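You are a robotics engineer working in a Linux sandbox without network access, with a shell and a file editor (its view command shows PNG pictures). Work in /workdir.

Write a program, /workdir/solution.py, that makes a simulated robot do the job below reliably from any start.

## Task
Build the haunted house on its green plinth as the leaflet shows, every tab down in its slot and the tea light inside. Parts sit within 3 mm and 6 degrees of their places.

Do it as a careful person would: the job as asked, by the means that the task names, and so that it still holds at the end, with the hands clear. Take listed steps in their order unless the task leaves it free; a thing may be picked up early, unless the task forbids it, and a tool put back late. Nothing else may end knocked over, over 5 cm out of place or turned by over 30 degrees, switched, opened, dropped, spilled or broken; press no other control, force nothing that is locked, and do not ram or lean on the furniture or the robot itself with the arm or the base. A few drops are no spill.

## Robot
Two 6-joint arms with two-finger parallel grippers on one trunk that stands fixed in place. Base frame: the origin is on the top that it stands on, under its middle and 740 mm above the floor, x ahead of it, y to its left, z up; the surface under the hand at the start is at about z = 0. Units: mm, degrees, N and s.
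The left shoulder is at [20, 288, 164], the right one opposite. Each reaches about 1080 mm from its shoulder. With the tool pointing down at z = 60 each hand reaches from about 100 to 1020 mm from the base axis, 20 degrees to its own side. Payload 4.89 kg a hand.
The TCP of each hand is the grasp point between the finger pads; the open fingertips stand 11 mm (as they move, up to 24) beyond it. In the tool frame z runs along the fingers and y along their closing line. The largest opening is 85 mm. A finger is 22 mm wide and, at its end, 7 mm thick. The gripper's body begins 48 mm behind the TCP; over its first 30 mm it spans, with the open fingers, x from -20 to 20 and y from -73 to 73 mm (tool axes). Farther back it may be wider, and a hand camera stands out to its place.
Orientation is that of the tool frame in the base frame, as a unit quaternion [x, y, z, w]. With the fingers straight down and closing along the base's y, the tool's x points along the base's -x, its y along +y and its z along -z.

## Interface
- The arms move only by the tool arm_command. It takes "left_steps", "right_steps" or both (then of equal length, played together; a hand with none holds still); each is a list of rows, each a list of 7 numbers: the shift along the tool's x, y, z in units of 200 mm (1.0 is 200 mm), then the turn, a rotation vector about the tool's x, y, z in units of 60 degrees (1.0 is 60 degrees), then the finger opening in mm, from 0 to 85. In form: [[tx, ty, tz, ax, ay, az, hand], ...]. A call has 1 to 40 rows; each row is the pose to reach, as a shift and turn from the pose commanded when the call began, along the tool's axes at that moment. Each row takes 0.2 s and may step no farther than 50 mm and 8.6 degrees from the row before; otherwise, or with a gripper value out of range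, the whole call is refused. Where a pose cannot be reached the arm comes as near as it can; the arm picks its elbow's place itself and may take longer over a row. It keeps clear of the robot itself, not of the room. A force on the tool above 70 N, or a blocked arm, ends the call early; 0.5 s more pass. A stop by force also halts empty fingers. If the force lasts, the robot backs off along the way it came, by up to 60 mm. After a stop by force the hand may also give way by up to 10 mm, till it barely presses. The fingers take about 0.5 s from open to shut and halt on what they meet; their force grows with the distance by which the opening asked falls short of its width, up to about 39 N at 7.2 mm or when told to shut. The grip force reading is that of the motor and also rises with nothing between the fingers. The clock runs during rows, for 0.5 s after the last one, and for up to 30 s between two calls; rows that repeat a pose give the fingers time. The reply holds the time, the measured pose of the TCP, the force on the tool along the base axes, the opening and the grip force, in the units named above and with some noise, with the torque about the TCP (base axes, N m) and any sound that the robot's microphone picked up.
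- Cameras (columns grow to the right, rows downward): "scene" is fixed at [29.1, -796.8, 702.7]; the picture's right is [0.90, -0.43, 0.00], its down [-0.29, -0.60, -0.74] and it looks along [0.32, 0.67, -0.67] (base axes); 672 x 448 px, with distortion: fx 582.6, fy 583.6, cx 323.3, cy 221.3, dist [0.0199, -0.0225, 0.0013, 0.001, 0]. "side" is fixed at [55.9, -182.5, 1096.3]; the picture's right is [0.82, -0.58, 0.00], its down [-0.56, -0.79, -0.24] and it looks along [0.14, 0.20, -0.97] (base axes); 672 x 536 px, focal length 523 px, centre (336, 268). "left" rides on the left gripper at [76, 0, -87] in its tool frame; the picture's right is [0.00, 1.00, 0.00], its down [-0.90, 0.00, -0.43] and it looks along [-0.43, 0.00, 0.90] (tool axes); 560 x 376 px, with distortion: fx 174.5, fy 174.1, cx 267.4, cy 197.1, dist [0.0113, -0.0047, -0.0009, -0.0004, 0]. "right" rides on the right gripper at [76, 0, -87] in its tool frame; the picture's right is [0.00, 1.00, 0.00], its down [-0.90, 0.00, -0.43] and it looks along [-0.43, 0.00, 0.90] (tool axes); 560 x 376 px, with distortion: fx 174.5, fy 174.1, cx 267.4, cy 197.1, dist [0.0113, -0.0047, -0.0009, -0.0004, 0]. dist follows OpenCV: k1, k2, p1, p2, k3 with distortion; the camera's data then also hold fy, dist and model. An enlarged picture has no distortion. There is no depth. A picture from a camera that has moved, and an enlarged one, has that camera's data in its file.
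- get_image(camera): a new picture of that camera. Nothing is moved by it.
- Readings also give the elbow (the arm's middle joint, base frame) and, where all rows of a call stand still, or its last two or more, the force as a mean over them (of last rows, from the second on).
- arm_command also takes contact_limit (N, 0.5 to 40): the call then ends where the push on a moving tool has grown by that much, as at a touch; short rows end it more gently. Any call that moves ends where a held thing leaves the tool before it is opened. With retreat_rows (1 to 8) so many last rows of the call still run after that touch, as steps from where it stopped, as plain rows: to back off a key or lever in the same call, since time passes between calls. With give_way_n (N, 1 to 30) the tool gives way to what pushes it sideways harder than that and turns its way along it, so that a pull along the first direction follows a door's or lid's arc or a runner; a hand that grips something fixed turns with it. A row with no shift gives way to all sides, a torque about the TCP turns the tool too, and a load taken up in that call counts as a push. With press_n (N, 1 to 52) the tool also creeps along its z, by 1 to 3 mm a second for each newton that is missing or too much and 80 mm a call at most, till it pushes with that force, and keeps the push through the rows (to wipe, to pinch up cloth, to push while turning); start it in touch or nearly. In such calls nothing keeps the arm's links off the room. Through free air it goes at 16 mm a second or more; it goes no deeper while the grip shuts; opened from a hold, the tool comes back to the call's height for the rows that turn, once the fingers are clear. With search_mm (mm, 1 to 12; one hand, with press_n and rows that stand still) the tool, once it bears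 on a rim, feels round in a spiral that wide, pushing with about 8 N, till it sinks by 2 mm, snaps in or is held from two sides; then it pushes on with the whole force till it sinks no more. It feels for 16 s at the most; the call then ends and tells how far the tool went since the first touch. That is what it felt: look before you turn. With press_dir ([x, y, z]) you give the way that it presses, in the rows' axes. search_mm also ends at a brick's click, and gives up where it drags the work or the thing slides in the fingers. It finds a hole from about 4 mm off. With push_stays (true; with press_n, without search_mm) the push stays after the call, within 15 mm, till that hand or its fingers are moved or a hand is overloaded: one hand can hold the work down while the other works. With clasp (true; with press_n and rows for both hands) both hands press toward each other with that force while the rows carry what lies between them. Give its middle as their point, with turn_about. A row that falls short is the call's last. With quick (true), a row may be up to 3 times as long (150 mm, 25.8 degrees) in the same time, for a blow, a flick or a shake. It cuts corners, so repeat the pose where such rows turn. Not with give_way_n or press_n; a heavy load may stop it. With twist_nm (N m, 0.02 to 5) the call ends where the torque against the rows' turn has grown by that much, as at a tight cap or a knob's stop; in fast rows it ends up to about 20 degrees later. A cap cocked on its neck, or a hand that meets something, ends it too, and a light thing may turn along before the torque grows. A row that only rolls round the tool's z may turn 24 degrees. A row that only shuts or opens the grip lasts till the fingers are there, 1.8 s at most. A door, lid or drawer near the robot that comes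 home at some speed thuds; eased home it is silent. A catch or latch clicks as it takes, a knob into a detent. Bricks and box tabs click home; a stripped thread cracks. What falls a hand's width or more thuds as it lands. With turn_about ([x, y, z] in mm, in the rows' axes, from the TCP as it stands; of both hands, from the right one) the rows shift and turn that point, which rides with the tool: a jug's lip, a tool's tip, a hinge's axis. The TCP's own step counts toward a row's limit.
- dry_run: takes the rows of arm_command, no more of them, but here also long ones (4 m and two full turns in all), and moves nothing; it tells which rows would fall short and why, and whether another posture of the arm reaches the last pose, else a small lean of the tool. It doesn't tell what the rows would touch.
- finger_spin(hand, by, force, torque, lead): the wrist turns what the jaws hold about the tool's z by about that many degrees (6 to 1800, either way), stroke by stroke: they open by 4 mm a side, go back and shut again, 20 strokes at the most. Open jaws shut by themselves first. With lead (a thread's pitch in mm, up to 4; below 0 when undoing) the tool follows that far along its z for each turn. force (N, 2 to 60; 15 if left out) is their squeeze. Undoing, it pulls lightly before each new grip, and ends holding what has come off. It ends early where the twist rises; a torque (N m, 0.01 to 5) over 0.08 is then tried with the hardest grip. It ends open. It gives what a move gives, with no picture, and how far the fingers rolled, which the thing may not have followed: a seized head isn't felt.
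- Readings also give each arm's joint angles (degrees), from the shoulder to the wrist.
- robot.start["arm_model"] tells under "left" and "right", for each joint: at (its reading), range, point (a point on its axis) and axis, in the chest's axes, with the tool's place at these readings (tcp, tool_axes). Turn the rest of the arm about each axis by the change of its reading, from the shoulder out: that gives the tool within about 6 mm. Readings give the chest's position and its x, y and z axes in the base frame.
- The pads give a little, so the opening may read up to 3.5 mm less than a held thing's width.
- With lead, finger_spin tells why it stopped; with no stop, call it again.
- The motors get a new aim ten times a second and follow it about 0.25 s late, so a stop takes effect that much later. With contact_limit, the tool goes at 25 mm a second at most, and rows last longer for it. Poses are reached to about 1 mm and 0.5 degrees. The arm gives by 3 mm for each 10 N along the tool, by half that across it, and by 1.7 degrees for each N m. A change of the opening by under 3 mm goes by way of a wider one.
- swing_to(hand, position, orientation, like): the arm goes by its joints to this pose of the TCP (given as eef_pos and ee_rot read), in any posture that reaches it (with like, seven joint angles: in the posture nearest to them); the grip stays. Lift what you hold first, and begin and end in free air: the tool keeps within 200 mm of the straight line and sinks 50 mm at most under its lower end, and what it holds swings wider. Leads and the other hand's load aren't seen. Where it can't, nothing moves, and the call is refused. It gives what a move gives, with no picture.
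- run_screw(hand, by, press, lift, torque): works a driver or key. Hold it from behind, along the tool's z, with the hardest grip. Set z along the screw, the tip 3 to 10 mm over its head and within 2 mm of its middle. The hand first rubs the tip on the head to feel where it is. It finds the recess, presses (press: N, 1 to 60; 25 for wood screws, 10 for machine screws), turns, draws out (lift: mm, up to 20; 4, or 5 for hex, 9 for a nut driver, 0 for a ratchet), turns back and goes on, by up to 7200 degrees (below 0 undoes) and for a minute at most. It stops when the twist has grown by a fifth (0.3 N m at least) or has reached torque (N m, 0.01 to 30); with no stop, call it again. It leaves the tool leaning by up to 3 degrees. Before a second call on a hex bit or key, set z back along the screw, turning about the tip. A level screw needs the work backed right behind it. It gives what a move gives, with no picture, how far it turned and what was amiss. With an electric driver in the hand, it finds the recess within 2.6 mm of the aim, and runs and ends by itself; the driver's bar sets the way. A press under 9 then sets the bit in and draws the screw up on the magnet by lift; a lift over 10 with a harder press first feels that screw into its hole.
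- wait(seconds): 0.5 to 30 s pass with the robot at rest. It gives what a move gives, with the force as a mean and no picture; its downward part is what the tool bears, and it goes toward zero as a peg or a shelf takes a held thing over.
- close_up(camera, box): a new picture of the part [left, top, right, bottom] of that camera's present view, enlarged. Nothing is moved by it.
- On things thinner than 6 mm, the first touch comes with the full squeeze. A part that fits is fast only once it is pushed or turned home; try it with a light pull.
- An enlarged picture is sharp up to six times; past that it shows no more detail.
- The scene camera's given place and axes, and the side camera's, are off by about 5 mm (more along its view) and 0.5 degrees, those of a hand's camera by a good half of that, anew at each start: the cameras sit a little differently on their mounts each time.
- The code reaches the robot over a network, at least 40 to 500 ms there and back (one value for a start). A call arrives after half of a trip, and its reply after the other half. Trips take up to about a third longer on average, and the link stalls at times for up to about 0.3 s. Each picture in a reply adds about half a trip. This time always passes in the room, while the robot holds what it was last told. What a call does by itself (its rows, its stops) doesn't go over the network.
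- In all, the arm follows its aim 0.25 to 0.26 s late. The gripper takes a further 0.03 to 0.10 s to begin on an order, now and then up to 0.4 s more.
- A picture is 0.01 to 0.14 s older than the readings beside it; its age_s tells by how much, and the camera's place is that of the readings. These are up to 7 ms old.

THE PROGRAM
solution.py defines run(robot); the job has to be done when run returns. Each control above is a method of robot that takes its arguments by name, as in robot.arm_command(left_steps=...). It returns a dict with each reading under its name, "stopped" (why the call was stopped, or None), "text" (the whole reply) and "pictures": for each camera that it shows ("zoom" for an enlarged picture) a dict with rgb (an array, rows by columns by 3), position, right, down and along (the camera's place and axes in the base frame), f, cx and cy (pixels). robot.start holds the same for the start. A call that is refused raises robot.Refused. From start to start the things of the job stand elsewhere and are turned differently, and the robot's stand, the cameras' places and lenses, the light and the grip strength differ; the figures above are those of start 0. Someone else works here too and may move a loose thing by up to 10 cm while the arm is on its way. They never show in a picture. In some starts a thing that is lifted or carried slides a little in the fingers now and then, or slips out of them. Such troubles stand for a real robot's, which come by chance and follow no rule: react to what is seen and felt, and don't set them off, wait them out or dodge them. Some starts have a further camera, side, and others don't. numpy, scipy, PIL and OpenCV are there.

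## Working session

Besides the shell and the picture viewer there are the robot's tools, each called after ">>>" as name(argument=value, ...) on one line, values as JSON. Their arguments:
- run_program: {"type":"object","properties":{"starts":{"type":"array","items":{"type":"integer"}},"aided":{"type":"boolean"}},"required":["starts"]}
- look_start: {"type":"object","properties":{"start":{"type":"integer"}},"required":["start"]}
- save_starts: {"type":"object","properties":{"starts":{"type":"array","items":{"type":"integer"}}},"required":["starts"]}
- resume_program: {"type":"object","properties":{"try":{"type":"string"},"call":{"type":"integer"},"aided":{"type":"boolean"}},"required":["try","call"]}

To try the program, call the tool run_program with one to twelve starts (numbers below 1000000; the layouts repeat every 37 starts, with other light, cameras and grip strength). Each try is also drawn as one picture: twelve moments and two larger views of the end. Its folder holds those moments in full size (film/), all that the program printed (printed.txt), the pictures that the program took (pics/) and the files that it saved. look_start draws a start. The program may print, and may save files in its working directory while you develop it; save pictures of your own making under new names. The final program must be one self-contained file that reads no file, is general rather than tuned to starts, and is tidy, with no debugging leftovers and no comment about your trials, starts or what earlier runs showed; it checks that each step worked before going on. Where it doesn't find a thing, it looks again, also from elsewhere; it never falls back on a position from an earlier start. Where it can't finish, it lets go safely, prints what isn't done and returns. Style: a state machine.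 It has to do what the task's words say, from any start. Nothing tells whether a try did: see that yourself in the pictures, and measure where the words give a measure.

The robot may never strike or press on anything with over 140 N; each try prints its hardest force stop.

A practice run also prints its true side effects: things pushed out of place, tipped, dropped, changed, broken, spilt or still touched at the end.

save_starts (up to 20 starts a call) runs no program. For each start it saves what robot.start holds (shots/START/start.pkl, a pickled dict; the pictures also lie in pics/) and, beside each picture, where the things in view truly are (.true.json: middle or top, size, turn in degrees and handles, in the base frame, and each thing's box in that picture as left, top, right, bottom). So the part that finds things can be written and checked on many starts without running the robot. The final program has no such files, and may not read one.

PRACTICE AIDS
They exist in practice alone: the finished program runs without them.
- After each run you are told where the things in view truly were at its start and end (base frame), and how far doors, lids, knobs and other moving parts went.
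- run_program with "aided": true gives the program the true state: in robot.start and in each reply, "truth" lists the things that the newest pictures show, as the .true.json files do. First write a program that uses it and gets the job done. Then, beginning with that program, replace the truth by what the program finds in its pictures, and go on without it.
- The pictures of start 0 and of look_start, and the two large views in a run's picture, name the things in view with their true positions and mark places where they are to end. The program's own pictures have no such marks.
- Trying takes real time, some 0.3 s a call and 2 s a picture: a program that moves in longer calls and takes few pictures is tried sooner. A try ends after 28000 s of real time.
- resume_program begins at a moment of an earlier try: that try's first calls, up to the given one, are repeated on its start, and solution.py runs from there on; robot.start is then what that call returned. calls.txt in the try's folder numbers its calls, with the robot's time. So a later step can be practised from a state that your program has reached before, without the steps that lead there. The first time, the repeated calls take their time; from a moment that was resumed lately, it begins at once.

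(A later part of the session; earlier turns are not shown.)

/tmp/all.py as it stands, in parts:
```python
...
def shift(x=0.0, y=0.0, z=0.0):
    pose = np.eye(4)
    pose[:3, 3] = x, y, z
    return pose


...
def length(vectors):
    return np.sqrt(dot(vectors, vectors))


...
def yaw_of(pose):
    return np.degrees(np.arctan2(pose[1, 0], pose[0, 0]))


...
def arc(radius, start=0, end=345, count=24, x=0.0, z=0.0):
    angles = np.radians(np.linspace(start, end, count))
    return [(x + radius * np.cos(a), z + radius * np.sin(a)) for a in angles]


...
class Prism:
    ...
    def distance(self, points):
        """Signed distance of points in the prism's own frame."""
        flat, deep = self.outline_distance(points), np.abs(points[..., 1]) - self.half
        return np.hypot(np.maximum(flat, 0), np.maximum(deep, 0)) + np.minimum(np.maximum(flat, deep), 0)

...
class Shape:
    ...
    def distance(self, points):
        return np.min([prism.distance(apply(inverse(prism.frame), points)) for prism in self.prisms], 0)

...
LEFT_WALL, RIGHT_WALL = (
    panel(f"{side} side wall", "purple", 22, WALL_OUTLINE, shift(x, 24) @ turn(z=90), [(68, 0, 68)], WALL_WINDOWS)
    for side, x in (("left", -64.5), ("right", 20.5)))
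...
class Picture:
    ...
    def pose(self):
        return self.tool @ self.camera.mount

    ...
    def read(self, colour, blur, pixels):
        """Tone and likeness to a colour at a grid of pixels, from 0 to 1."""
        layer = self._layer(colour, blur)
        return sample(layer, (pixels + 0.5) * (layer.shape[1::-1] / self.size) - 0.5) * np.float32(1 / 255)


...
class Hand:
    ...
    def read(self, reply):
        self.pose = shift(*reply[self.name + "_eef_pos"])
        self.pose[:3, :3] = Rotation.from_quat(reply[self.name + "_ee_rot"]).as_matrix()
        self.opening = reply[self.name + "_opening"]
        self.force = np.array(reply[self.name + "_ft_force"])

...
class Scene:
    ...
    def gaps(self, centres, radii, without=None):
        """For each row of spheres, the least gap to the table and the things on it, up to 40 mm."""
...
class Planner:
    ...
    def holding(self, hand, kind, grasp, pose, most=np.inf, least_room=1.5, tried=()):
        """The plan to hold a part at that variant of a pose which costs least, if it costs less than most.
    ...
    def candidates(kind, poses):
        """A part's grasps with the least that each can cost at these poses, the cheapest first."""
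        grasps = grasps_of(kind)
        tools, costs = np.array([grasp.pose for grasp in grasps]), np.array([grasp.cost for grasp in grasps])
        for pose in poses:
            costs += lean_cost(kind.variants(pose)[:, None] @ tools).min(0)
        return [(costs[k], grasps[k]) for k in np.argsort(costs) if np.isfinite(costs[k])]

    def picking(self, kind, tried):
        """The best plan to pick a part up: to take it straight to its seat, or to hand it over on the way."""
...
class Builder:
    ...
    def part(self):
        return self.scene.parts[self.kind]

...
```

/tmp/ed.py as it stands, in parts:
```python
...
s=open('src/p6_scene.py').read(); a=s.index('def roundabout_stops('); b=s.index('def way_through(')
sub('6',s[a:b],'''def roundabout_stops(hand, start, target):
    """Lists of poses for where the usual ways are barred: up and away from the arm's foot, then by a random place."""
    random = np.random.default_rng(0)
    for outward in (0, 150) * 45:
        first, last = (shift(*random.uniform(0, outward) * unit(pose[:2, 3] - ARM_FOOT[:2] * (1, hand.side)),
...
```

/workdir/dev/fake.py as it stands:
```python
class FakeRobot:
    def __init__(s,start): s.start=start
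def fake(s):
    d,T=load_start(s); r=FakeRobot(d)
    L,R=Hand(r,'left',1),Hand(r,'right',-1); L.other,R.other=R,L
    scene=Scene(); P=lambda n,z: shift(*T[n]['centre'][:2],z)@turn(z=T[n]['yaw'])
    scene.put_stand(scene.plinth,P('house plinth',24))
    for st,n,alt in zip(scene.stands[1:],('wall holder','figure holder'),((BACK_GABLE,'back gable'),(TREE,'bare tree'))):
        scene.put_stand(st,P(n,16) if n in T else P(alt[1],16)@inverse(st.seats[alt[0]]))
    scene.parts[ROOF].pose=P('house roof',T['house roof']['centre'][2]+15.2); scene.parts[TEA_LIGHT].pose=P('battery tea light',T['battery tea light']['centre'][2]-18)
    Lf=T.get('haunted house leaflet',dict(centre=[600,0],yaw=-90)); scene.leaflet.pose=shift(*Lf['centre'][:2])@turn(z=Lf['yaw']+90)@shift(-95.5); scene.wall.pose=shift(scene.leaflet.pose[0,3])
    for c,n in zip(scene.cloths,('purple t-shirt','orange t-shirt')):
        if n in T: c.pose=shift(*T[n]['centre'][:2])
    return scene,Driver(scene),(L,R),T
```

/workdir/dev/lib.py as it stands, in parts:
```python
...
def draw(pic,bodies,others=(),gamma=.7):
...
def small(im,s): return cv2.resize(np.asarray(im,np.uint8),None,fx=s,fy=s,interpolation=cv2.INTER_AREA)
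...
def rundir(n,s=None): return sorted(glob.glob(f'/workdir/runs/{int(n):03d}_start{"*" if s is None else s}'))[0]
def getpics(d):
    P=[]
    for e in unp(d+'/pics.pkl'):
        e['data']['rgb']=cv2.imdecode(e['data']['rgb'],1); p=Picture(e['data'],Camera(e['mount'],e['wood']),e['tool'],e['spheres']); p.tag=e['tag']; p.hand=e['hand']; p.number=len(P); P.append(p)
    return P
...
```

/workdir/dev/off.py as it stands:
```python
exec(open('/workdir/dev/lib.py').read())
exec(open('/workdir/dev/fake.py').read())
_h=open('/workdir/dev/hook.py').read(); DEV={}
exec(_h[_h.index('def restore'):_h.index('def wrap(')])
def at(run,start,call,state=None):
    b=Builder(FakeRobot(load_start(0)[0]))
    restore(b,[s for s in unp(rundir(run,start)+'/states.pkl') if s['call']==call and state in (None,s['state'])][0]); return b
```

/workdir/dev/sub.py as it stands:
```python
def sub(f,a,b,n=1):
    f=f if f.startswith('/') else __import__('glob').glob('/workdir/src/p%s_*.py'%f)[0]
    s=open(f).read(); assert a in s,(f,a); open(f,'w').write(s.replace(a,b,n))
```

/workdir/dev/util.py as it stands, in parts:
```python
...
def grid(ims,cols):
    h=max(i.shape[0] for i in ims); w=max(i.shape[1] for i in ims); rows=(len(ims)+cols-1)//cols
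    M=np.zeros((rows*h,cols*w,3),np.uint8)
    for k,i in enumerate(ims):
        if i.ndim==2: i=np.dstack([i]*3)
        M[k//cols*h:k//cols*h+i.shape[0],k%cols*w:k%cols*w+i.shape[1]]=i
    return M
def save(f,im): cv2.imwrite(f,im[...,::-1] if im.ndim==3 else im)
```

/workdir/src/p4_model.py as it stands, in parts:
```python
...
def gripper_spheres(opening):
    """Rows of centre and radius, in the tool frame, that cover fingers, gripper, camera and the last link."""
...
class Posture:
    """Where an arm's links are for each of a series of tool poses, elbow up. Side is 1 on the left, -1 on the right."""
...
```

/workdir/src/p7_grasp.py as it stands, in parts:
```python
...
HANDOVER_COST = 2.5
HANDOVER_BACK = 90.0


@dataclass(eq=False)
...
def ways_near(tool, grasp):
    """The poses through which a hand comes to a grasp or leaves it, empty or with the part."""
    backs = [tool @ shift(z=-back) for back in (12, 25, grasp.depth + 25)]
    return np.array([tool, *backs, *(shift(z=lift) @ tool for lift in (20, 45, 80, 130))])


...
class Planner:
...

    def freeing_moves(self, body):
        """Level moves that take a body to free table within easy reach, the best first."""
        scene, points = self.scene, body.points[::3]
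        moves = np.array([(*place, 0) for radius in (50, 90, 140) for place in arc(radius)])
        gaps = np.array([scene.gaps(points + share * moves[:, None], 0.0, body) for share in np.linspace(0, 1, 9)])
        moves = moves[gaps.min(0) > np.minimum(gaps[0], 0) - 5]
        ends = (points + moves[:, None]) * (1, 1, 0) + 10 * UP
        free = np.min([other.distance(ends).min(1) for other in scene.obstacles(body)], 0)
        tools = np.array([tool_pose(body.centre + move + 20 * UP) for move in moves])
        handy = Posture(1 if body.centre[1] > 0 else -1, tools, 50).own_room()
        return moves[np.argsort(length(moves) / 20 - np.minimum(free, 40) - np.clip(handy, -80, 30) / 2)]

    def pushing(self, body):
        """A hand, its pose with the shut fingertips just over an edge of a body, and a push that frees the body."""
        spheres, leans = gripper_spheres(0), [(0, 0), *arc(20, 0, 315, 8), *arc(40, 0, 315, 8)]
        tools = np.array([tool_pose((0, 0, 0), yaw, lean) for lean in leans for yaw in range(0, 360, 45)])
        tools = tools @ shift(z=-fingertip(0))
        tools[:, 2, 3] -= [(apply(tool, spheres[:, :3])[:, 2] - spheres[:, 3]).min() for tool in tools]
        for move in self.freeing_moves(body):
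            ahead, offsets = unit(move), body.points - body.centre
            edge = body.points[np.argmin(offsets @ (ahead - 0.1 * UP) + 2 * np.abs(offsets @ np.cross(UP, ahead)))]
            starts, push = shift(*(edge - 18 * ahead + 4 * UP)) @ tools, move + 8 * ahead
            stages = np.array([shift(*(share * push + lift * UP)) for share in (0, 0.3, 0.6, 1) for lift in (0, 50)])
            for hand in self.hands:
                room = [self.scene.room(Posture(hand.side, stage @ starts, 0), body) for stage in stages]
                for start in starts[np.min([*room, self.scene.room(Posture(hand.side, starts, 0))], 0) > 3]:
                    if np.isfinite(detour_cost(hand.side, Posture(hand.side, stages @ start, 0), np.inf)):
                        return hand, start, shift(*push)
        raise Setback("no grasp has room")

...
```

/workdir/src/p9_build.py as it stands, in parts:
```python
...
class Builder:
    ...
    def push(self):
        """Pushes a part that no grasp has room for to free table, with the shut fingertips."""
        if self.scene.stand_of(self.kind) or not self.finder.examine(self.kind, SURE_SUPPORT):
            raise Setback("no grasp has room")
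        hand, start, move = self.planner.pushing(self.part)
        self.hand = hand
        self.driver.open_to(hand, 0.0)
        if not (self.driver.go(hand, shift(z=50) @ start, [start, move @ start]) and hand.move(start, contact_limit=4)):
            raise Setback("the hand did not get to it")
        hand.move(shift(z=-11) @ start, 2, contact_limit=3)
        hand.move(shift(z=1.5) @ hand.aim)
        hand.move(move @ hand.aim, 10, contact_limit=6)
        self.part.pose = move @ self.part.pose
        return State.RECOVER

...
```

```bash
cd /workdir; export OMP_NUM_THREADS=1; cat > /tmp/v1.py <<'E'
exec(open('/workdir/dev/off.py').read())
b=at(31,30,262,'pick'); P=getpics(rundir(31,30))
sc=b.scene
print(sc.table,[ (s.pose[:3,3],yaw_of(s.pose)) for s in sc.stands])
ims=[draw(P[n],[sc.stands[1],sc.parts[RIGHT_WALL]]) for n in (75,76,77)]
save('/tmp/a.png',grid([small(i,.7) for i in ims],3))
plan=b.planner.picking(RIGHT_WALL,[])
tool=plan.pose@plan.grasp.pose
print(tool, plan.grasp)
for back in (0,5,10,15,20):
    p=Posture(plan.hand.side,tool@shift(z=-back),plan.grasp.opening)
    m=p.berths>0
    c,r=p.spheres[0,m],p.berths[m]
    print(back,'table',(c[:,2]-r-sc.table).min(),[(name,round(float((body.distance(c)-r).min()),1)) for name,body in [('holder',sc.stands[1]),('part',sc.parts[RIGHT_WALL])]])
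E
python3 /tmp/v1.py; cat runs/031_start30/printed.txt | tail -30
```

```text
0.7541680859299014 [(array([218.62,  46.6 ,  24.49]), np.float64(5.265184299162471)), (array([275.95, 351.72,  16.12]), np.float64(-87.65645831844807)), (array([ 277.33, -229.06,   16.79]), np.float64(-94.10027364215912))]
[[  0.88   0.04  -0.47 202.19]
 [  0.03  -1.    -0.02 448.69]
 [ -0.47   0.    -0.88  19.97]
 [  0.     0.     0.     1.  ]] Grasp(pose=array([[-0.  ,  1.  , -0.  ,  0.  ],
       [-0.71, -0.  , -0.71,  3.93],
       [-0.71, -0.  ,  0.71, 20.17],
       [ 0.  ,  0.  ,  0.  ,  1.  ]]), width=68.0, opening=85, depth=np.float64(27.822332282928713), cost=np.float64(0.7040629840081526))
0 table 4.781452760048624 [('holder', -1.8), ('part', 7.2)]
5 table 9.185921873688812 [('holder', -1.0), ('part', 7.3)]
10 table 13.590390987329002 [('holder', -1.1), ('part', 8.0)]
15 table 17.99486010096919 [('holder', 2.6), ('part', 8.0)]
20 table 22.399329214609374 [('holder', 7.0), ('part', 8.9)]
Not done: right side wall, door gable, roof, ghost, tree, fence, gravestone (the fingers did not get hold of it).
setbacks: ['carry back gable: it slipped out of the fingers', 'carry right side wall: it slipped out of the fingers', 'pick right side wall: the fingers did not get hold of it', 'pick right side wall: the fingers did not get hold of it', 'pick right side wall: the fingers did not get hold of it', 'pick right side wall: the fingers did not get hold of it', 'locate right side wall: it was not found', 'pick right side wall: the fingers did not get hold of it', 'pick right side wall: the fingers did not get hold of it']
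```

```bash
cd /workdir; cat src/p4_model.py src/p5_hand.py
```

```text
# ----------------------------------------------------------------------------------------------------------------------
# The robot's own shape and kinematics
# ----------------------------------------------------------------------------------------------------------------------

DOWN = turn(y=180)  # the tool with its fingers straight down, closing along y
CAMERA_MOUNT = shift(76, 0, -87) @ turn(y=-25.48) @ turn(z=90)
ARM_FOOT = np.array([60.0, 420.0, 164.0])  # where the left arm's first two axes meet
UPPER_ARM, FOREARM, WRIST_LINK, WRIST_TO_TCP = 425.0, 392.0, 100.0, 242.0
SHOULDER_OFFSET, FOREARM_OFFSET, WRIST_OFFSET = 138.0, 7.0, 134.0
GUARDS, GUARD_RADIUS = np.array([(0, 55, -31), (0, -55, -31), (69, 0, -107)], float), 33.0
LINK_BERTHS = [0.0, 70.0, 88.0, 88.0, 60.0, 60.0, 60.0]  # how far things have to be from each link, from the foot on
POLE = [(np.array([0.0, 0.0, 0.0]), np.array([0.0, 0.0, 90.0]), 55.0),
        (np.array([0.0, 0.0, 100.0]), np.array([-230.0, 0.0, 900.0]), 35.0)]


def fingertip(opening):
    """How far the fingertips stand beyond the TCP."""
    return np.sqrt(57.5 ** 2 - (opening / 2 - 5.7) ** 2) - 33.0


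def gripper_spheres(opening):
    """Rows of centre and radius, in the tool frame, that cover fingers, gripper, camera and the last link."""
    tip, inner = fingertip(opening), opening / 2
    knuckle, coupler = np.array([inner + 24, tip - 53]), np.array([55 + 0.11 * opening, -68 - 0.26 * opening])
    finger = [(x, inner + 3.6, tip - 3.6, 3.6) for x in (-7.5, 0, 7.5)]
    finger += [(x, inner + 6.5, tip - back, 6.8) for x in (-4.5, 4.5) for back in (11, 22, 33)]
    finger += [(x, inner + 8, tip - 47, 9) for x in (-10, 10)]
    finger += [(x, *(knuckle + t * (coupler - knuckle)), 10) for x in (-7, 7) for t in np.linspace(0, 1, 4)]
    finger += [(0, 22, -80, 22), (-44, 6, -96, 16), (-44, 6, -114, 16)]
    trunk = [(0, 0, -64, 20), (80, 0, -100, 21), (55, 0, -117, 11)]
    trunk += [(0, 0, -back, 40) for back in (122, 150, 180, 210, 242, 268)]
    return np.array(finger + [(x, -y, z, r) for x, y, z, r in finger] + trunk, float)


def tool_pose(position, yaw=0.0, lean=(0.0, 0.0)):
    """The tool pointing down, turned by yaw and then leant by a level rotation vector."""
    return shift(*position) @ turn(*lean) @ turn(z=yaw) @ DOWN


def yaw_and_lean(pose):
    back = -pose[:3, 2]
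    lean = unit(np.cross(UP, back)) * np.degrees(np.arccos(np.clip(back[2], -1, 1)))
    return yaw_of(turn(*-lean) @ pose @ DOWN), lean[:2]


def line(start, end, step=25.0, extra_turn=0.0):
    """Poses on the straight way from start to end, the end included; the yaw goes the short way plus extra_turn."""
    (yaw0, lean0), (yaw1, lean1) = yaw_and_lean(start), yaw_and_lean(end)
    change = (yaw1 - yaw0 + 180) % 360 - 180 + extra_turn
    count = int(max(length(end[:3, 3] - start[:3, 3]) / step, (abs(change) + length(lean1 - lean0)) * 6 / step)) + 1
    t = np.arange(1, count + 1)[:, None] / count
    leans = Rotation.from_rotvec(np.c_[lean0 + t * (lean1 - lean0), 0 * t], degrees=True)
    poses = np.tile(np.eye(4), (count, 1, 1))
    poses[:, :3, :3] = (leans * Rotation.from_rotvec(UP * (yaw0 + t * change), degrees=True)).as_matrix() @ DOWN[:3, :3]
    poses[:, :3, 3] = start[:3, 3] + t * (end[:3, 3] - start[:3, 3])
    return poses


class Posture:
    """Where an arm's links are for each of a series of tool poses, elbow up. Side is 1 on the left, -1 on the right."""

    def __init__(self, side, poses, opening, load=None):
        self.poses = poses = np.reshape(poses, (-1, 4, 4))
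        base = ARM_FOOT * (1, side, 1)
        along = poses[:, :3, 2]
        wrist = poses[:, :3, 3] - WRIST_TO_TCP * along
        reach = np.maximum(length((wrist - base)[:, :2]), WRIST_OFFSET)
        heading = np.arctan2(wrist[:, 1] - base[1], wrist[:, 0] - base[0]) + side * np.arcsin(WRIST_OFFSET / reach)
        ahead = np.stack([np.cos(heading), np.sin(heading), 0 * heading], -1)
        left = np.cross(UP, ahead)
        inward, link = -side * left, unit(np.cross(along, left))
        first_wrist = wrist - WRIST_LINK * link
        out, up = dot(first_wrist - base, ahead), first_wrist[:, 2] - base[2]
        span = np.hypot(out, up)
        rise = np.arctan2(up, out) + np.arccos(np.clip(
            (UPPER_ARM ** 2 + span ** 2 - FOREARM ** 2) / (2 * UPPER_ARM * span), -1, 1))
        elbow = base + UPPER_ARM * (np.cos(rise)[:, None] * ahead + np.sin(rise)[:, None] * UP)
        bend = np.degrees(np.arccos(np.clip(
            (span ** 2 - UPPER_ARM ** 2 - FOREARM ** 2) / (2 * UPPER_ARM * FOREARM), -1, 1)))
        forearm_end = first_wrist - (WRIST_OFFSET - FOREARM_OFFSET) * inward
        forearm = unit(forearm_end - elbow - FOREARM_OFFSET * inward)
        pitch = (np.degrees(np.arctan2(dot(np.cross(link, forearm), left), dot(link, forearm))) + 180) % 360 - 90
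        swing = np.degrees(np.arccos(np.clip(dot(along, inward), -1, 1)))
        self.roll = np.degrees(np.arctan2(dot(poses[:, :3, 1], link), -dot(poses[:, :3, 0], link)))
        self.joint_room = np.min([
            reach - WRIST_OFFSET - 15, 125 - np.abs(np.degrees(heading)), 165 - np.degrees(rise), bend - 15, 158 - bend,
            pitch + 55, 260 - pitch, swing - 20, 160 - swing, 170 - np.abs(self.roll)], 0)

        base = np.broadcast_to(base, wrist.shape)
        shoulder = base + SHOULDER_OFFSET * inward
        self.trunk = [(base - 164 * UP, base + 20 * UP, 60.0), (base, shoulder + 10 * inward, 63.0),
                      (shoulder, elbow + SHOULDER_OFFSET * inward, 52.0)]
        self.limbs = [(elbow + (SHOULDER_OFFSET + 10) * inward, elbow + FOREARM_OFFSET * inward, 60.0),
                      (elbow + FOREARM_OFFSET * inward, forearm_end, 42.0),
                      (forearm_end - 15 * inward, first_wrist, 42.0), (first_wrist - 20 * link, wrist, 42.0)]
        cargo = np.insert(load.points[::4], 3, 2.0, axis=1) if load else np.zeros((0, 4))
        spheres = np.concatenate([cargo, gripper_spheres(opening)])
        self.hand = np.einsum("nij,sj->nsi", poses[:, :3, :3], spheres[:, :3]) + poses[:, None, :3, 3]
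        self.hand_radii, self.cargo = spheres[:, 3], self.hand[:, :len(cargo)]
        self.guards = np.einsum("nij,sj->nsi", poses[:, :3, :3], GUARDS) + poses[:, None, :3, 3]
        self.guarded = [(base - 164 * UP, base - 117 * UP, 72.0), self.trunk[2]]
        links = self.trunk + self.limbs
        counts = [3, 4, 10, 4, 11, 5, 4]
        self.arm = np.concatenate([np.linspace(a, b, n, axis=1) for (a, b, _), n in zip(links, counts)], 1)
        self.arm_radii = np.repeat([radius for _, _, radius in links], counts)
        self.spheres = np.concatenate([self.hand, self.arm], 1)
        self.radii = np.r_[self.hand_radii, self.arm_radii]
        self.berths = np.r_[1.15 * self.hand_radii, np.repeat(LINK_BERTHS, counts)]
        self.balls = np.c_[self.spheres[0], self.radii][len(cargo):]

    @staticmethod
    def _gap(centres, radii, capsules):
        gaps = [segment_distance(centres, a[..., None, :], b[..., None, :]) - radii - r for a, b, r in capsules]
        return np.min(gaps, (0, 2))

    def _trunk_gap(self, arm):
        """The hand's gap to an arm's trunk. The robot keeps a wide berth there round the fingers and the camera."""
        return np.minimum(self._gap(self.hand, self.hand_radii, arm.trunk) + 8,
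                          self._gap(self.guards, GUARD_RADIUS, arm.guarded))

    def own_room(self):
        """For each pose, what is left of the joints' ranges and of the gaps to the arm's own links and the pole."""
        front = self.hand_radii < 30
        carried = segment_distance(self.cargo, *(end[:, None] for end in self.trunk[2][:2])).min(1, initial=np.inf)
        return np.min([3 * self.joint_room, self._trunk_gap(self) - 22, carried - LINK_BERTHS[2] - 5,
                       self._gap(self.hand[:, front], self.hand_radii[front], self.limbs[:2]) - 22,
                       self._gap(self.spheres, self.radii, POLE) - 15], 0)

    def gap_to(self, other):
        """For each pose, the gap to another arm that stands in a single posture."""
        links = np.minimum(self._gap(self.spheres, self.radii, other.trunk + other.limbs), self._trunk_gap(other) + 3)
        near = length(self.spheres - other.hand[0].mean(0)) < 400
        gaps = np.full(near.shape, 100.0)
        gaps[near] = (length(self.spheres[near][:, None] - other.hand[0]) - other.hand_radii).min(1)
        return np.minimum(links, (gaps - np.where(near, self.radii, 0)).min(1))


# ----------------------------------------------------------------------------------------------------------------------
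# The hands
# ----------------------------------------------------------------------------------------------------------------------

class Setback(Exception):
    """A step did not go as planned."""


class Hand:
    """One arm with its gripper and camera. Its load is the held body, posed in the tool frame."""

    def __init__(self, robot, name, side):
        self.robot, self.name, self.side = robot, name, side
        self.camera, self.load, self.other = Camera(CAMERA_MOUNT), None, None
        view = robot.start["pictures"][name]
        self.view_focal, self.view_centre = view["f"], np.array([view["cx"], view["cy"]])
        self.view_size = np.array(np.shape(view["rgb"])[1::-1])
        self.read(robot.start)
        self.aim, self.grip, self.blocked = self.pose, min(self.opening, 85.0), False

    def read(self, reply):
        self.pose = shift(*reply[self.name + "_eef_pos"])
        self.pose[:3, :3] = Rotation.from_quat(reply[self.name + "_ee_rot"]).as_matrix()
        self.opening = reply[self.name + "_opening"]
        self.force = np.array(reply[self.name + "_ft_force"])

    @property
    def posture(self):
        return self.posture_at(self.pose)

    def posture_at(self, poses):
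        return Posture(self.side, poses, np.clip(self.opening, 0, 85), self.load)

    @property
    def held(self):
        """The load as a body of the scene."""
        return Body(self.load.shape, self.pose @ self.load.pose)

    def gap_to_other(self, posture):
        return posture.gap_to(self.other.posture)

    def rows(self, poses):
        moves = [untwist(inverse(self.aim) @ pose) for pose in poses]
        return [[*map(float, move[:3] / 200), *map(float, move[3:] / 60), float(self.grip)] for move in moves]

    def reaches(self, poses):
        """Whether the arm would get through these poses, without moving it."""
        return "fall short" not in self.robot.dry_run(**{self.name + "_steps": self.rows(poses)})["text"]

    def command(self, poses, **options):
        """One call of the arm; says whether it ran to its end."""
        try:
            reply = self.robot.arm_command(**{self.name + "_steps": self.rows(poses)}, **options)
        except self.robot.Refused as refusal:
            raise Setback(f"a move was refused: {refusal}") from refusal
        self.read(reply)
        self.other.read(reply)
        self.blocked = "blocked" in (reply["stopped"] or "")
        error = untwist(inverse(poses[-1]) @ self.pose)
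        arrived = not reply["stopped"] and length(error[:3]) < 7 and length(error[3:]) < 2
        self.aim = poses[-1] @ twist(0.1 * error) if arrived and "press_n" not in options else self.pose
        for hand in (self, self.other):
            if hand.load and hand.opening < 2.0:
                hand.load = None
                raise Setback("it slipped out of the fingers")
        return arrived

    def follow(self, poses, **options):
        """Goes through the poses, in as many calls as that takes; says whether it got to the last."""
        poses = list(poses)
        while poses:
            count = 1
            while count < min(len(poses), 38) and length(untwist(inverse(self.aim) @ poses[count])[3:]) < 100:
                count += 1
            start, rows, poses = self.aim, poses[:count], poses[count:]
            if not self.command(rows + rows[-1:] * (not poses), **options):
                if self.blocked:
                    self.retrace([start, *rows])
                    raise Setback("the arm met something")
                return False
        return True

    def retrace(self, way):
        """Goes back a little along a way on which the arm was stopped."""
        reached = np.argmin([length(untwist(inverse(self.pose) @ pose)) for pose in way])
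        self.command(line(self.aim, way[max(reached - 3, 0)]))

    def move(self, target, step=25.0, **options):
        return self.follow(line(self.aim, target, step), **options)

    def settle(self, target, tolerance):
        """Closes in on a pose that is nearly reached."""
        for attempt in range(4):
            if length(self.pose[:3, 3] - target[:3, 3]) < tolerance:
                break
            self.move(shift(z=0.2 * (-1) ** attempt) @ target, 5.0)

        self.grip = opening
        self.command([self.aim] * 3)

    def let_go(self, opening, back):
        """Opens the fingers and draws them back; says whether they came clear."""
        self.load = None
        self.set_grip(opening)
        return self.move(self.aim @ shift(z=-back), 12)

    def press_down(self, force, rows, **options):
        """Creeps down until it pushes with the force."""
        along = [float(value) for value in self.aim[:3, :3].T @ -UP]
        self.command([self.aim] * rows, press_n=force, press_dir=along, **options)

    def bear_down(self, force):
        """Goes on pressing down until the force is felt."""
        for _ in range(3):
            if self.force[2] < 0.7 * force:
                self.press_down(force, 6)

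    def photograph(self, points, margin=10.0):
        """An enlarged picture of the part of the view that holds these points."""
        local = apply(inverse(self.pose @ self.camera.mount), points)
        depth = np.maximum(local[:, 2:], 30.0)
        pixels = self.view_centre + self.view_focal * local[:, :2] / depth
        low = np.clip((pixels - margin * self.view_focal / depth).min(0), 0, self.view_size)
        high = np.clip((pixels + margin * self.view_focal / depth).max(0), 0, self.view_size)
        size = np.ceil(self.view_size * np.clip(((high - low) / self.view_size).max(), 1 / 6, 1))
        corner = np.clip((low + high - size) // 2, 0, self.view_size - size)
        reply = self.robot.close_up(camera=self.name, box=[int(v) for v in (*corner, *(corner + size))])
        spheres = np.concatenate([self.posture.balls, self.other.posture.balls])
        return Picture(reply["pictures"]["zoom"], self.camera, self.pose, spheres)
```

View /tmp/a.png

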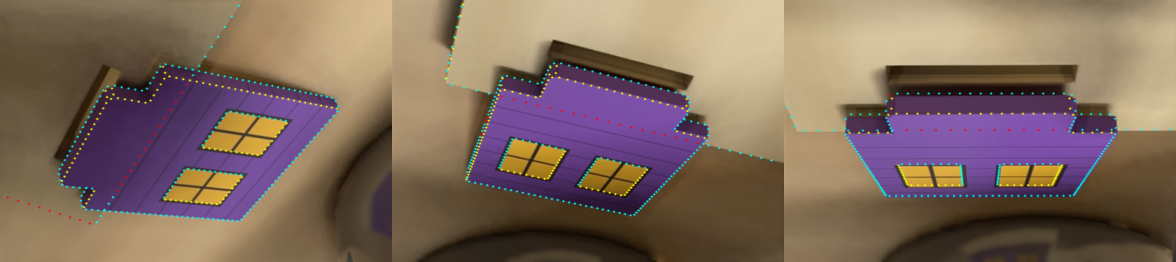

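```bash
cd /workdir; grep -n -E "PUSH|DROP|SETBACK|find door|fit door|heard|short" runs/031_start29/log.txt | cut -c1-210 | tail -50; ls runs/031_start29/film; python3 - <<'E'
import json
print(json.load(open('/workdir/shots/0/pics/000_scene.true.json')) if False else '')
E
ls shots | head -50; ls shots/0 shots/0/pics
```

```text
54:  261 c91   DEV DROP at [284.4 390.1 200.4]
55:  262 c92   SETBACK it slipped out of the fingers
124:  551 c206   DEV DROP at [212.  218.1 138.1]
125:  552 c207   SETBACK it slipped out of the fingers
173:  812 c297     fit door gable [87, 88] sup 0.98/0.69 n264 at [290.  269.7  16.5] yaw -87.8 tilt 0.0 d [ 0.7 -0.1  0.4  0.   0.   0.1]
176:  829 c303     fit door gable [89] sup 0.98/0.87 n113 at [290.3 270.1  16.1] yaw 92.4 tilt 0.3 d [ 0.4 -0.2 -0.3 -0.1  0.3  0.1]
179:  853 c313       ! arm_command {} None heard: thud
180:  853 c313   DEV DROP at [262.4  92.2 169.2]
181:  855 c314   SETBACK it slipped out of the fingers
187:  914 c339     find door gable 90-98 sup 0.99/0.68 n719 at [ 88.5 122.6   2.8] yaw 161.3 tilt 89.9  10.4s
198:  983 c352     fit door gable [102, 103] sup 0.99/0.83 n295 at [72.1 74.8  2.6] yaw 161.1 tilt 89.8 d [ 0.2 -0.1  0.5 -0.1 -0.2  0.6]
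200:  983 c352 PUSH DOOR GABLE
201:  993 c357     fit door gable [104, 105] sup 0.98/0.87 n302 at [72.1 74.7  2.4] yaw 161.1 tilt 89.9 d [-0.1 -0.2 -0.   0.1  0.  -0. ]
203: 1009 c361       short left [ 0.23 -0.91 -1.59 -0.23 -0.11  0.11] [154.6 123.8  23.8] [-0.1  0.4  0. ]
208: 1084 c393     find door gable 106-117 sup 0.88/0.64 n799 at [ 39.4 118.2   3.4] yaw -4.5 tilt 90.0 moved 22.5 75.6s
220: 1150 c406     fit door gable [121, 122] sup 1.00/0.84 n310 at [35.3 67.8  3.1] yaw -4.6 tilt 89.9 d [-0.1  0.4  0.5  0.1  0.1  0.5]
222: 1150 c406 PUSH DOOR GABLE
223: 1158 c410     fit door gable [123, 124] sup 1.00/0.82 n310 at [35.2 67.7  2.9] yaw -4.6 tilt 89.7 d [-0.1  0.2 -0.1  0.2 -0.   0. ]
225: 1169 c414       short left [-0.57  0.11 -0.99  0.24 -0.08 -0.16] [102.5 117.6  23.8] [ 0.5 -0.5  0.2]
227: 1181 c417       ! arm_command {'contact_limit': 15} None heard: thud, thud, thud
231: 1278 c453     find door gable 125-136 sup 0.00/0.00 n0 at [-108.7  118.6    3.1] yaw -4.6 tilt 89.7 moved 0.0 40.9s
243: 1344 c466     fit door gable [140, 141] sup 0.12/0.08 n313 at [-110.7   68.3    3.3] yaw -2.6 tilt 88.3 d [ 2.1 -0.4  0.7  1.4 -2.   0.8]
244: 1344 c466   SETBACK it was not found
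249: 1414 c490     find door gable 142-150 sup 0.00/0.00 n0 at [-108.7  118.6    3.1] yaw -4.6 tilt 89.7 moved 0.0 40.5s
261: 1483 c504     fit door gable [154, 155] sup 0.12/0.09 n313 at [-109.7   68.1    3.6] yaw -2.9 tilt 90.0 d [ 3.1 -0.8  0.6 -0.3 -1.7  0.7]
262: 1483 c504   SETBACK it was not found
267: 1540 c527     find door gable 156-164 sup 0.73/0.39 n99 at [ 530.6 -338.9   96.2] yaw -167.8 tilt 81.1 moved 792.1 24.5s
279: 1602 c539     fit door gable [168, 169] sup 0.31/0.18 n306 at [ 540.3 -399.7   88.6] yaw 178.7 tilt 89.6 d [-4.7 11.3 -9.8  4.6 -7.1  0.2]
280: 1602 c539   SETBACK it was not found
285: 1661 c563     find door gable 170-178 sup 0.00/0.00 n0 at [ 530.6 -338.9   96.2] yaw -167.8 tilt 81.1 moved 0.0 32.9s
297: 1728 c576     fit door gable [182, 183] sup 0.36/0.23 n306 at [ 519.8 -388.6   82.7] yaw -171.1 tilt 82.8 d [ -0.2 -10.4  -0.6   2.5  -0.3  -6.5]
298: 1728 c576   SETBACK it was not found
303: 1775 c597     find door gable 184-192 sup 0.00/0.00 n0 at [ 530.6 -338.9   96.2] yaw -167.8 tilt 81.1 moved 0.0 36.3s
318: 1855 c615     fit door gable [198, 199] sup 0.29/0.17 n305 at [ 518.9 -388.4   80.6] yaw -168.2 tilt 81.1 d [ -1.5 -12.3  -0.7   1.8   1.2  -5. ]
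319: 1855 c615   SETBACK it was not found
324: 1919 c640     find door gable 200-208 sup 0.80/0.44 n87 at [ 531.1 -338.3   94.4] yaw -171.1 tilt 82.7 moved 0.6 23.7s
00_0s.png
01_70s.png
02_115s.png
03_204s.png
04_290s.png
05_434s.png
06_688s.png
07_951s.png
08_1243s.png
09_1455s.png
10_1703s.png
11_2007s.png

0
1
10
11
12
13
14
15
16
17
18
19
2
20
21
22
23
24
25
26
27
28
29
3
30
31
32
33
34
35
36
4
5
6
7
8
9
shots/0:
pics
start.pkl

shots/0/pics:
000_left.json
000_left.png
000_left.true.json
000_right.json
000_right.png
000_right.true.json
000_scene.json
000_scene.png
000_scene.true.json
000_side.json
000_side.png
000_side.true.json
```

View /workdir/start0/pics/000_side.png

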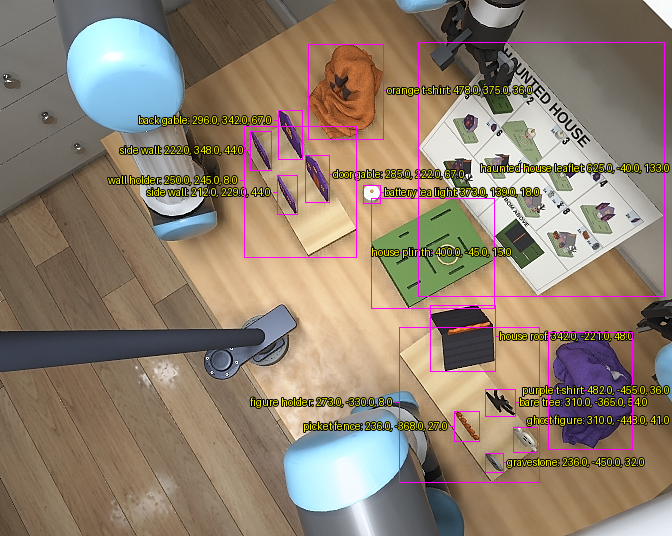

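```bash
cd /workdir; export OMP_NUM_THREADS=1; cat > /tmp/v2.py <<'E'
exec(open('/workdir/dev/lib.py').read())
ims=[]
for s in (0,5,12,19,29,34):
    st=pickle.load(open(f'/workdir/shots/{s}/start.pkl','rb'))
    P=st['pictures']; c=P.get('side') or P['scene']
    X,Y=np.meshgrid(np.arange(900,-200,-5.),np.arange(900,-900,-5.),indexing='ij')
    p=np.stack([X,Y,0*X],-1)-np.array(c['position'])
    z=p@np.array(c['along']); u=c['cx']+c['f']*(p@np.array(c['right']))/z; v=c['cy']+c['f']*(p@np.array(c['down']))/z
    im=cv2.remap(np.asarray(c['rgb']),u.astype('f'),v.astype('f'),1)
    for x in (0,200,400,600): im[int((900-x)/5),::3]=(0,255,255)
    for y in (-600,-400,0,400,600): im[::3,int((900-y)/5)]=(0,255,255)
    ims.append(im)
save('/tmp/a.png',grid(ims,3))
E
python3 /tmp/v2.py
```

```text
(no output)
```

View /tmp/a.png

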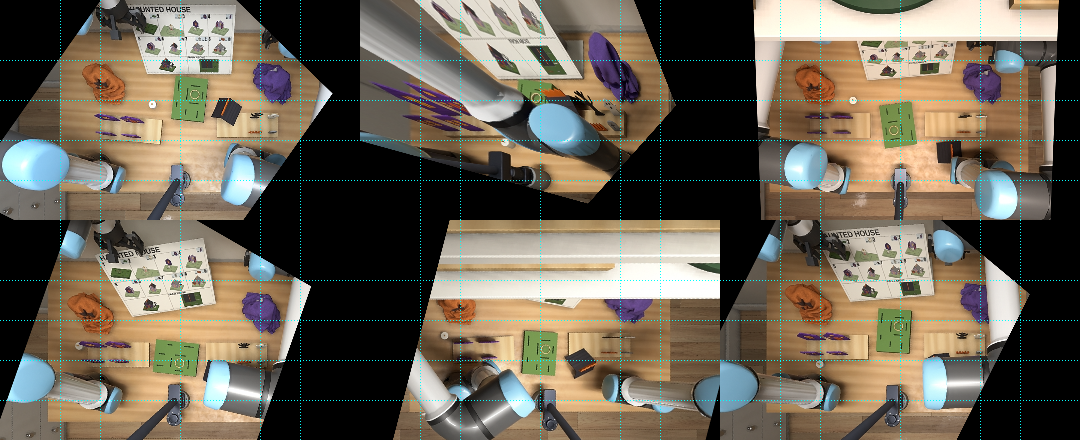

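```bash
cd /workdir; export OMP_NUM_THREADS=1; cp -r src /tmp/src_ctx_b; cat dev/sub.py; cat > /tmp/e.py <<'E'
exec(open('dev/sub.py').read())
sub('7','''HANDOVER_BACK = 90.0
''','''HANDOVER_BACK = 90.0
TABLE_NEAR, TABLE_SIDE = 20.0, 610.0  # a part is never pushed nearer than this x or farther out than this y
''')
sub('7',"for back in (12, 25, grasp.depth + 25)]","for back in (6, 13, 25, grasp.depth + 25)]")
sub('7','''    def freeing_moves(self, body):
        """Level moves that take a body to free table within easy reach, the best first."""
        scene, points = self.scene, body.points[::3]
''','''    def can_take(self, kind, pose):
        return any(self.holding(hand, kind, grasp, pose, 4.0, 0.0)
                   for _, grasp in self.candidates(kind, [pose])[:200:4] for hand in self.hands)

    def freeing_moves(self, kind):
        """Level moves that take a part to free table within easy reach, the best first."""
        scene, body = self.scene, self.scene.parts[kind]
        points = body.points[::3]
''')
sub('7','''        moves = moves[gaps.min(0) > np.minimum(gaps[0], 0) - 5]
''','''        near = points[:, 0].min() + moves[:, 0] < min(TABLE_NEAR, points[:, 0].min())
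        outside = np.abs(points[:, 1] + moves[:, 1:2]).max(1) > max(TABLE_SIDE, np.abs(points[:, 1]).max())
        moves = moves[(gaps.min(0) > np.minimum(gaps[0], 0) - 5) & ~near & ~outside]
''')
sub('7','''        return moves[np.argsort(length(moves) / 20 - np.minimum(free, 40) - np.clip(handy, -80, 30) / 2)]

    def pushing(self, body):
        """A hand, its pose with the shut fingertips just over an edge of a body, and a push that frees the body."""
        spheres, leans = gripper_spheres(0), [(0, 0), *arc(20, 0, 315, 8), *arc(40, 0, 315, 8)]
''','''        moves = moves[np.argsort(length(moves) / 20 - np.minimum(free, 40) - np.clip(handy, -80, 30) / 2)]
        return sorted(moves, key=lambda move: not self.can_take(kind, shift(*move) @ body.pose))

    def pushing(self, kind):
        """A hand, its pose with the shut fingertips just over an edge of a part, and a push that frees the part."""
        body, spheres = self.scene.parts[kind], gripper_spheres(0)
        leans = [(0, 0), *arc(20, 0, 315, 8), *arc(40, 0, 315, 8)]
''')
sub('7',"self.freeing_moves(body):","self.freeing_moves(kind):")
sub('9',"self.planner.pushing(self.part)","self.planner.pushing(self.kind)")
E
python3 /tmp/e.py; cat > /tmp/v3.py <<'E'
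exec(open('/workdir/dev/off.py').read())
for run,start,call,state in ((31,29,352,'push'),(31,29,406,'push'),(31,30,262,'pick'),(28,26,409,'pick')):
    b=at(run,start,call,state); k=b.kind; print(run,start,k.name,b.part.centre,[(s.pose[:2,3].round(),round(yaw_of(s.pose))) for s in b.scene.stands])
    t=time.time(); p=b.planner.picking(k,[]); print(' pick',bool(p),p.cost,time.time()-t)
    t=time.time(); ms=b.planner.freeing_moves(k); print(' moves',len(ms),[(m[:2].round().tolist(),b.planner.can_take(k,shift(*m)@b.part.pose)) for m in ms[:6]],time.time()-t)
    try:
        t=time.time(); h,s,m=b.planner.pushing(k); print(' push',h.name,s[:3,3],m[:3,3],time.time()-t)
    except Setback as e: print(e)
E
python3 /tmp/v3.py
```

```text
def sub(f,a,b,n=1):
    f=f if f.startswith('/') else __import__('glob').glob('/workdir/src/p%s_*.py'%f)[0]
    s=open(f).read(); assert a in s,(f,a); open(f,'w').write(s.replace(a,b,n))
31 29 door gable [ 88.62 123.04   2.76] [(array([233.,  15.]), 176), (array([252., 289.]), -88), (array([ 273., -280.]), -90)]
 pick False inf 1.2840604782104492
 moves 8 [([0.0, 90.0], False), ([23.0, 87.0], False), ([0.0, 50.0], False), ([13.0, 48.0], False), ([45.0, 78.0], False), ([0.0, 140.0], False)] 0.75091552734375
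 push left [93.78 31.76 33.26] [ 0. 98.  0.] 0.613616943359375
31 29 door gable [ 39.44 118.65   3.11] [(array([233.,  15.]), 176), (array([253., 289.]), -88), (array([ 273., -279.]), -90)]
 pick False inf 0.1853804588317871
 moves 24 [([70.0, 121.0], True), ([13.0, 48.0], False), ([0.0, 50.0], False), ([45.0, 78.0], False), ([23.0, 87.0], False), ([0.0, 90.0], False)] 1.484452486038208
 push left [ 28.31 179.09  35.33] [ 15.01 -56.02   0.  ] 3.7706284523010254
31 30 right side wall [196.31 448.45  14.1 ] [(array([219.,  47.]), 5), (array([276., 352.]), -88), (array([ 277., -229.]), -94)]
 pick True 7.590401085972232 3.679062843322754
 moves 42 [([-70.0, 121.0], True), ([0.0, 90.0], True), ([-23.0, 87.0], True), ([-45.0, 78.0], True), ([-43.0, -25.0], True), ([-43.0, 25.0], True)] 9.938043594360352
 push left [235.41 410.61  50.31] [-74.   128.17   0.  ] 7.03961443901062
28 26 ghost [ 195.45 -406.26   12.13] [(array([279.,  -2.]), -88), (array([273., 300.]), -90), (array([ 272., -280.]), -90)]
 pick False inf 2.438270092010498
 moves 43 [([36.0, -135.0], False), ([-0.0, -140.0], False), ([-36.0, -135.0], False), ([23.0, -87.0], False), ([-0.0, -90.0], False), ([-50.0, 0.0], False)] 10.695488929748535
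 push left [ 185.94 -454.3    40.  ] [15.01 56.02  0.  ] 23.746134757995605
```

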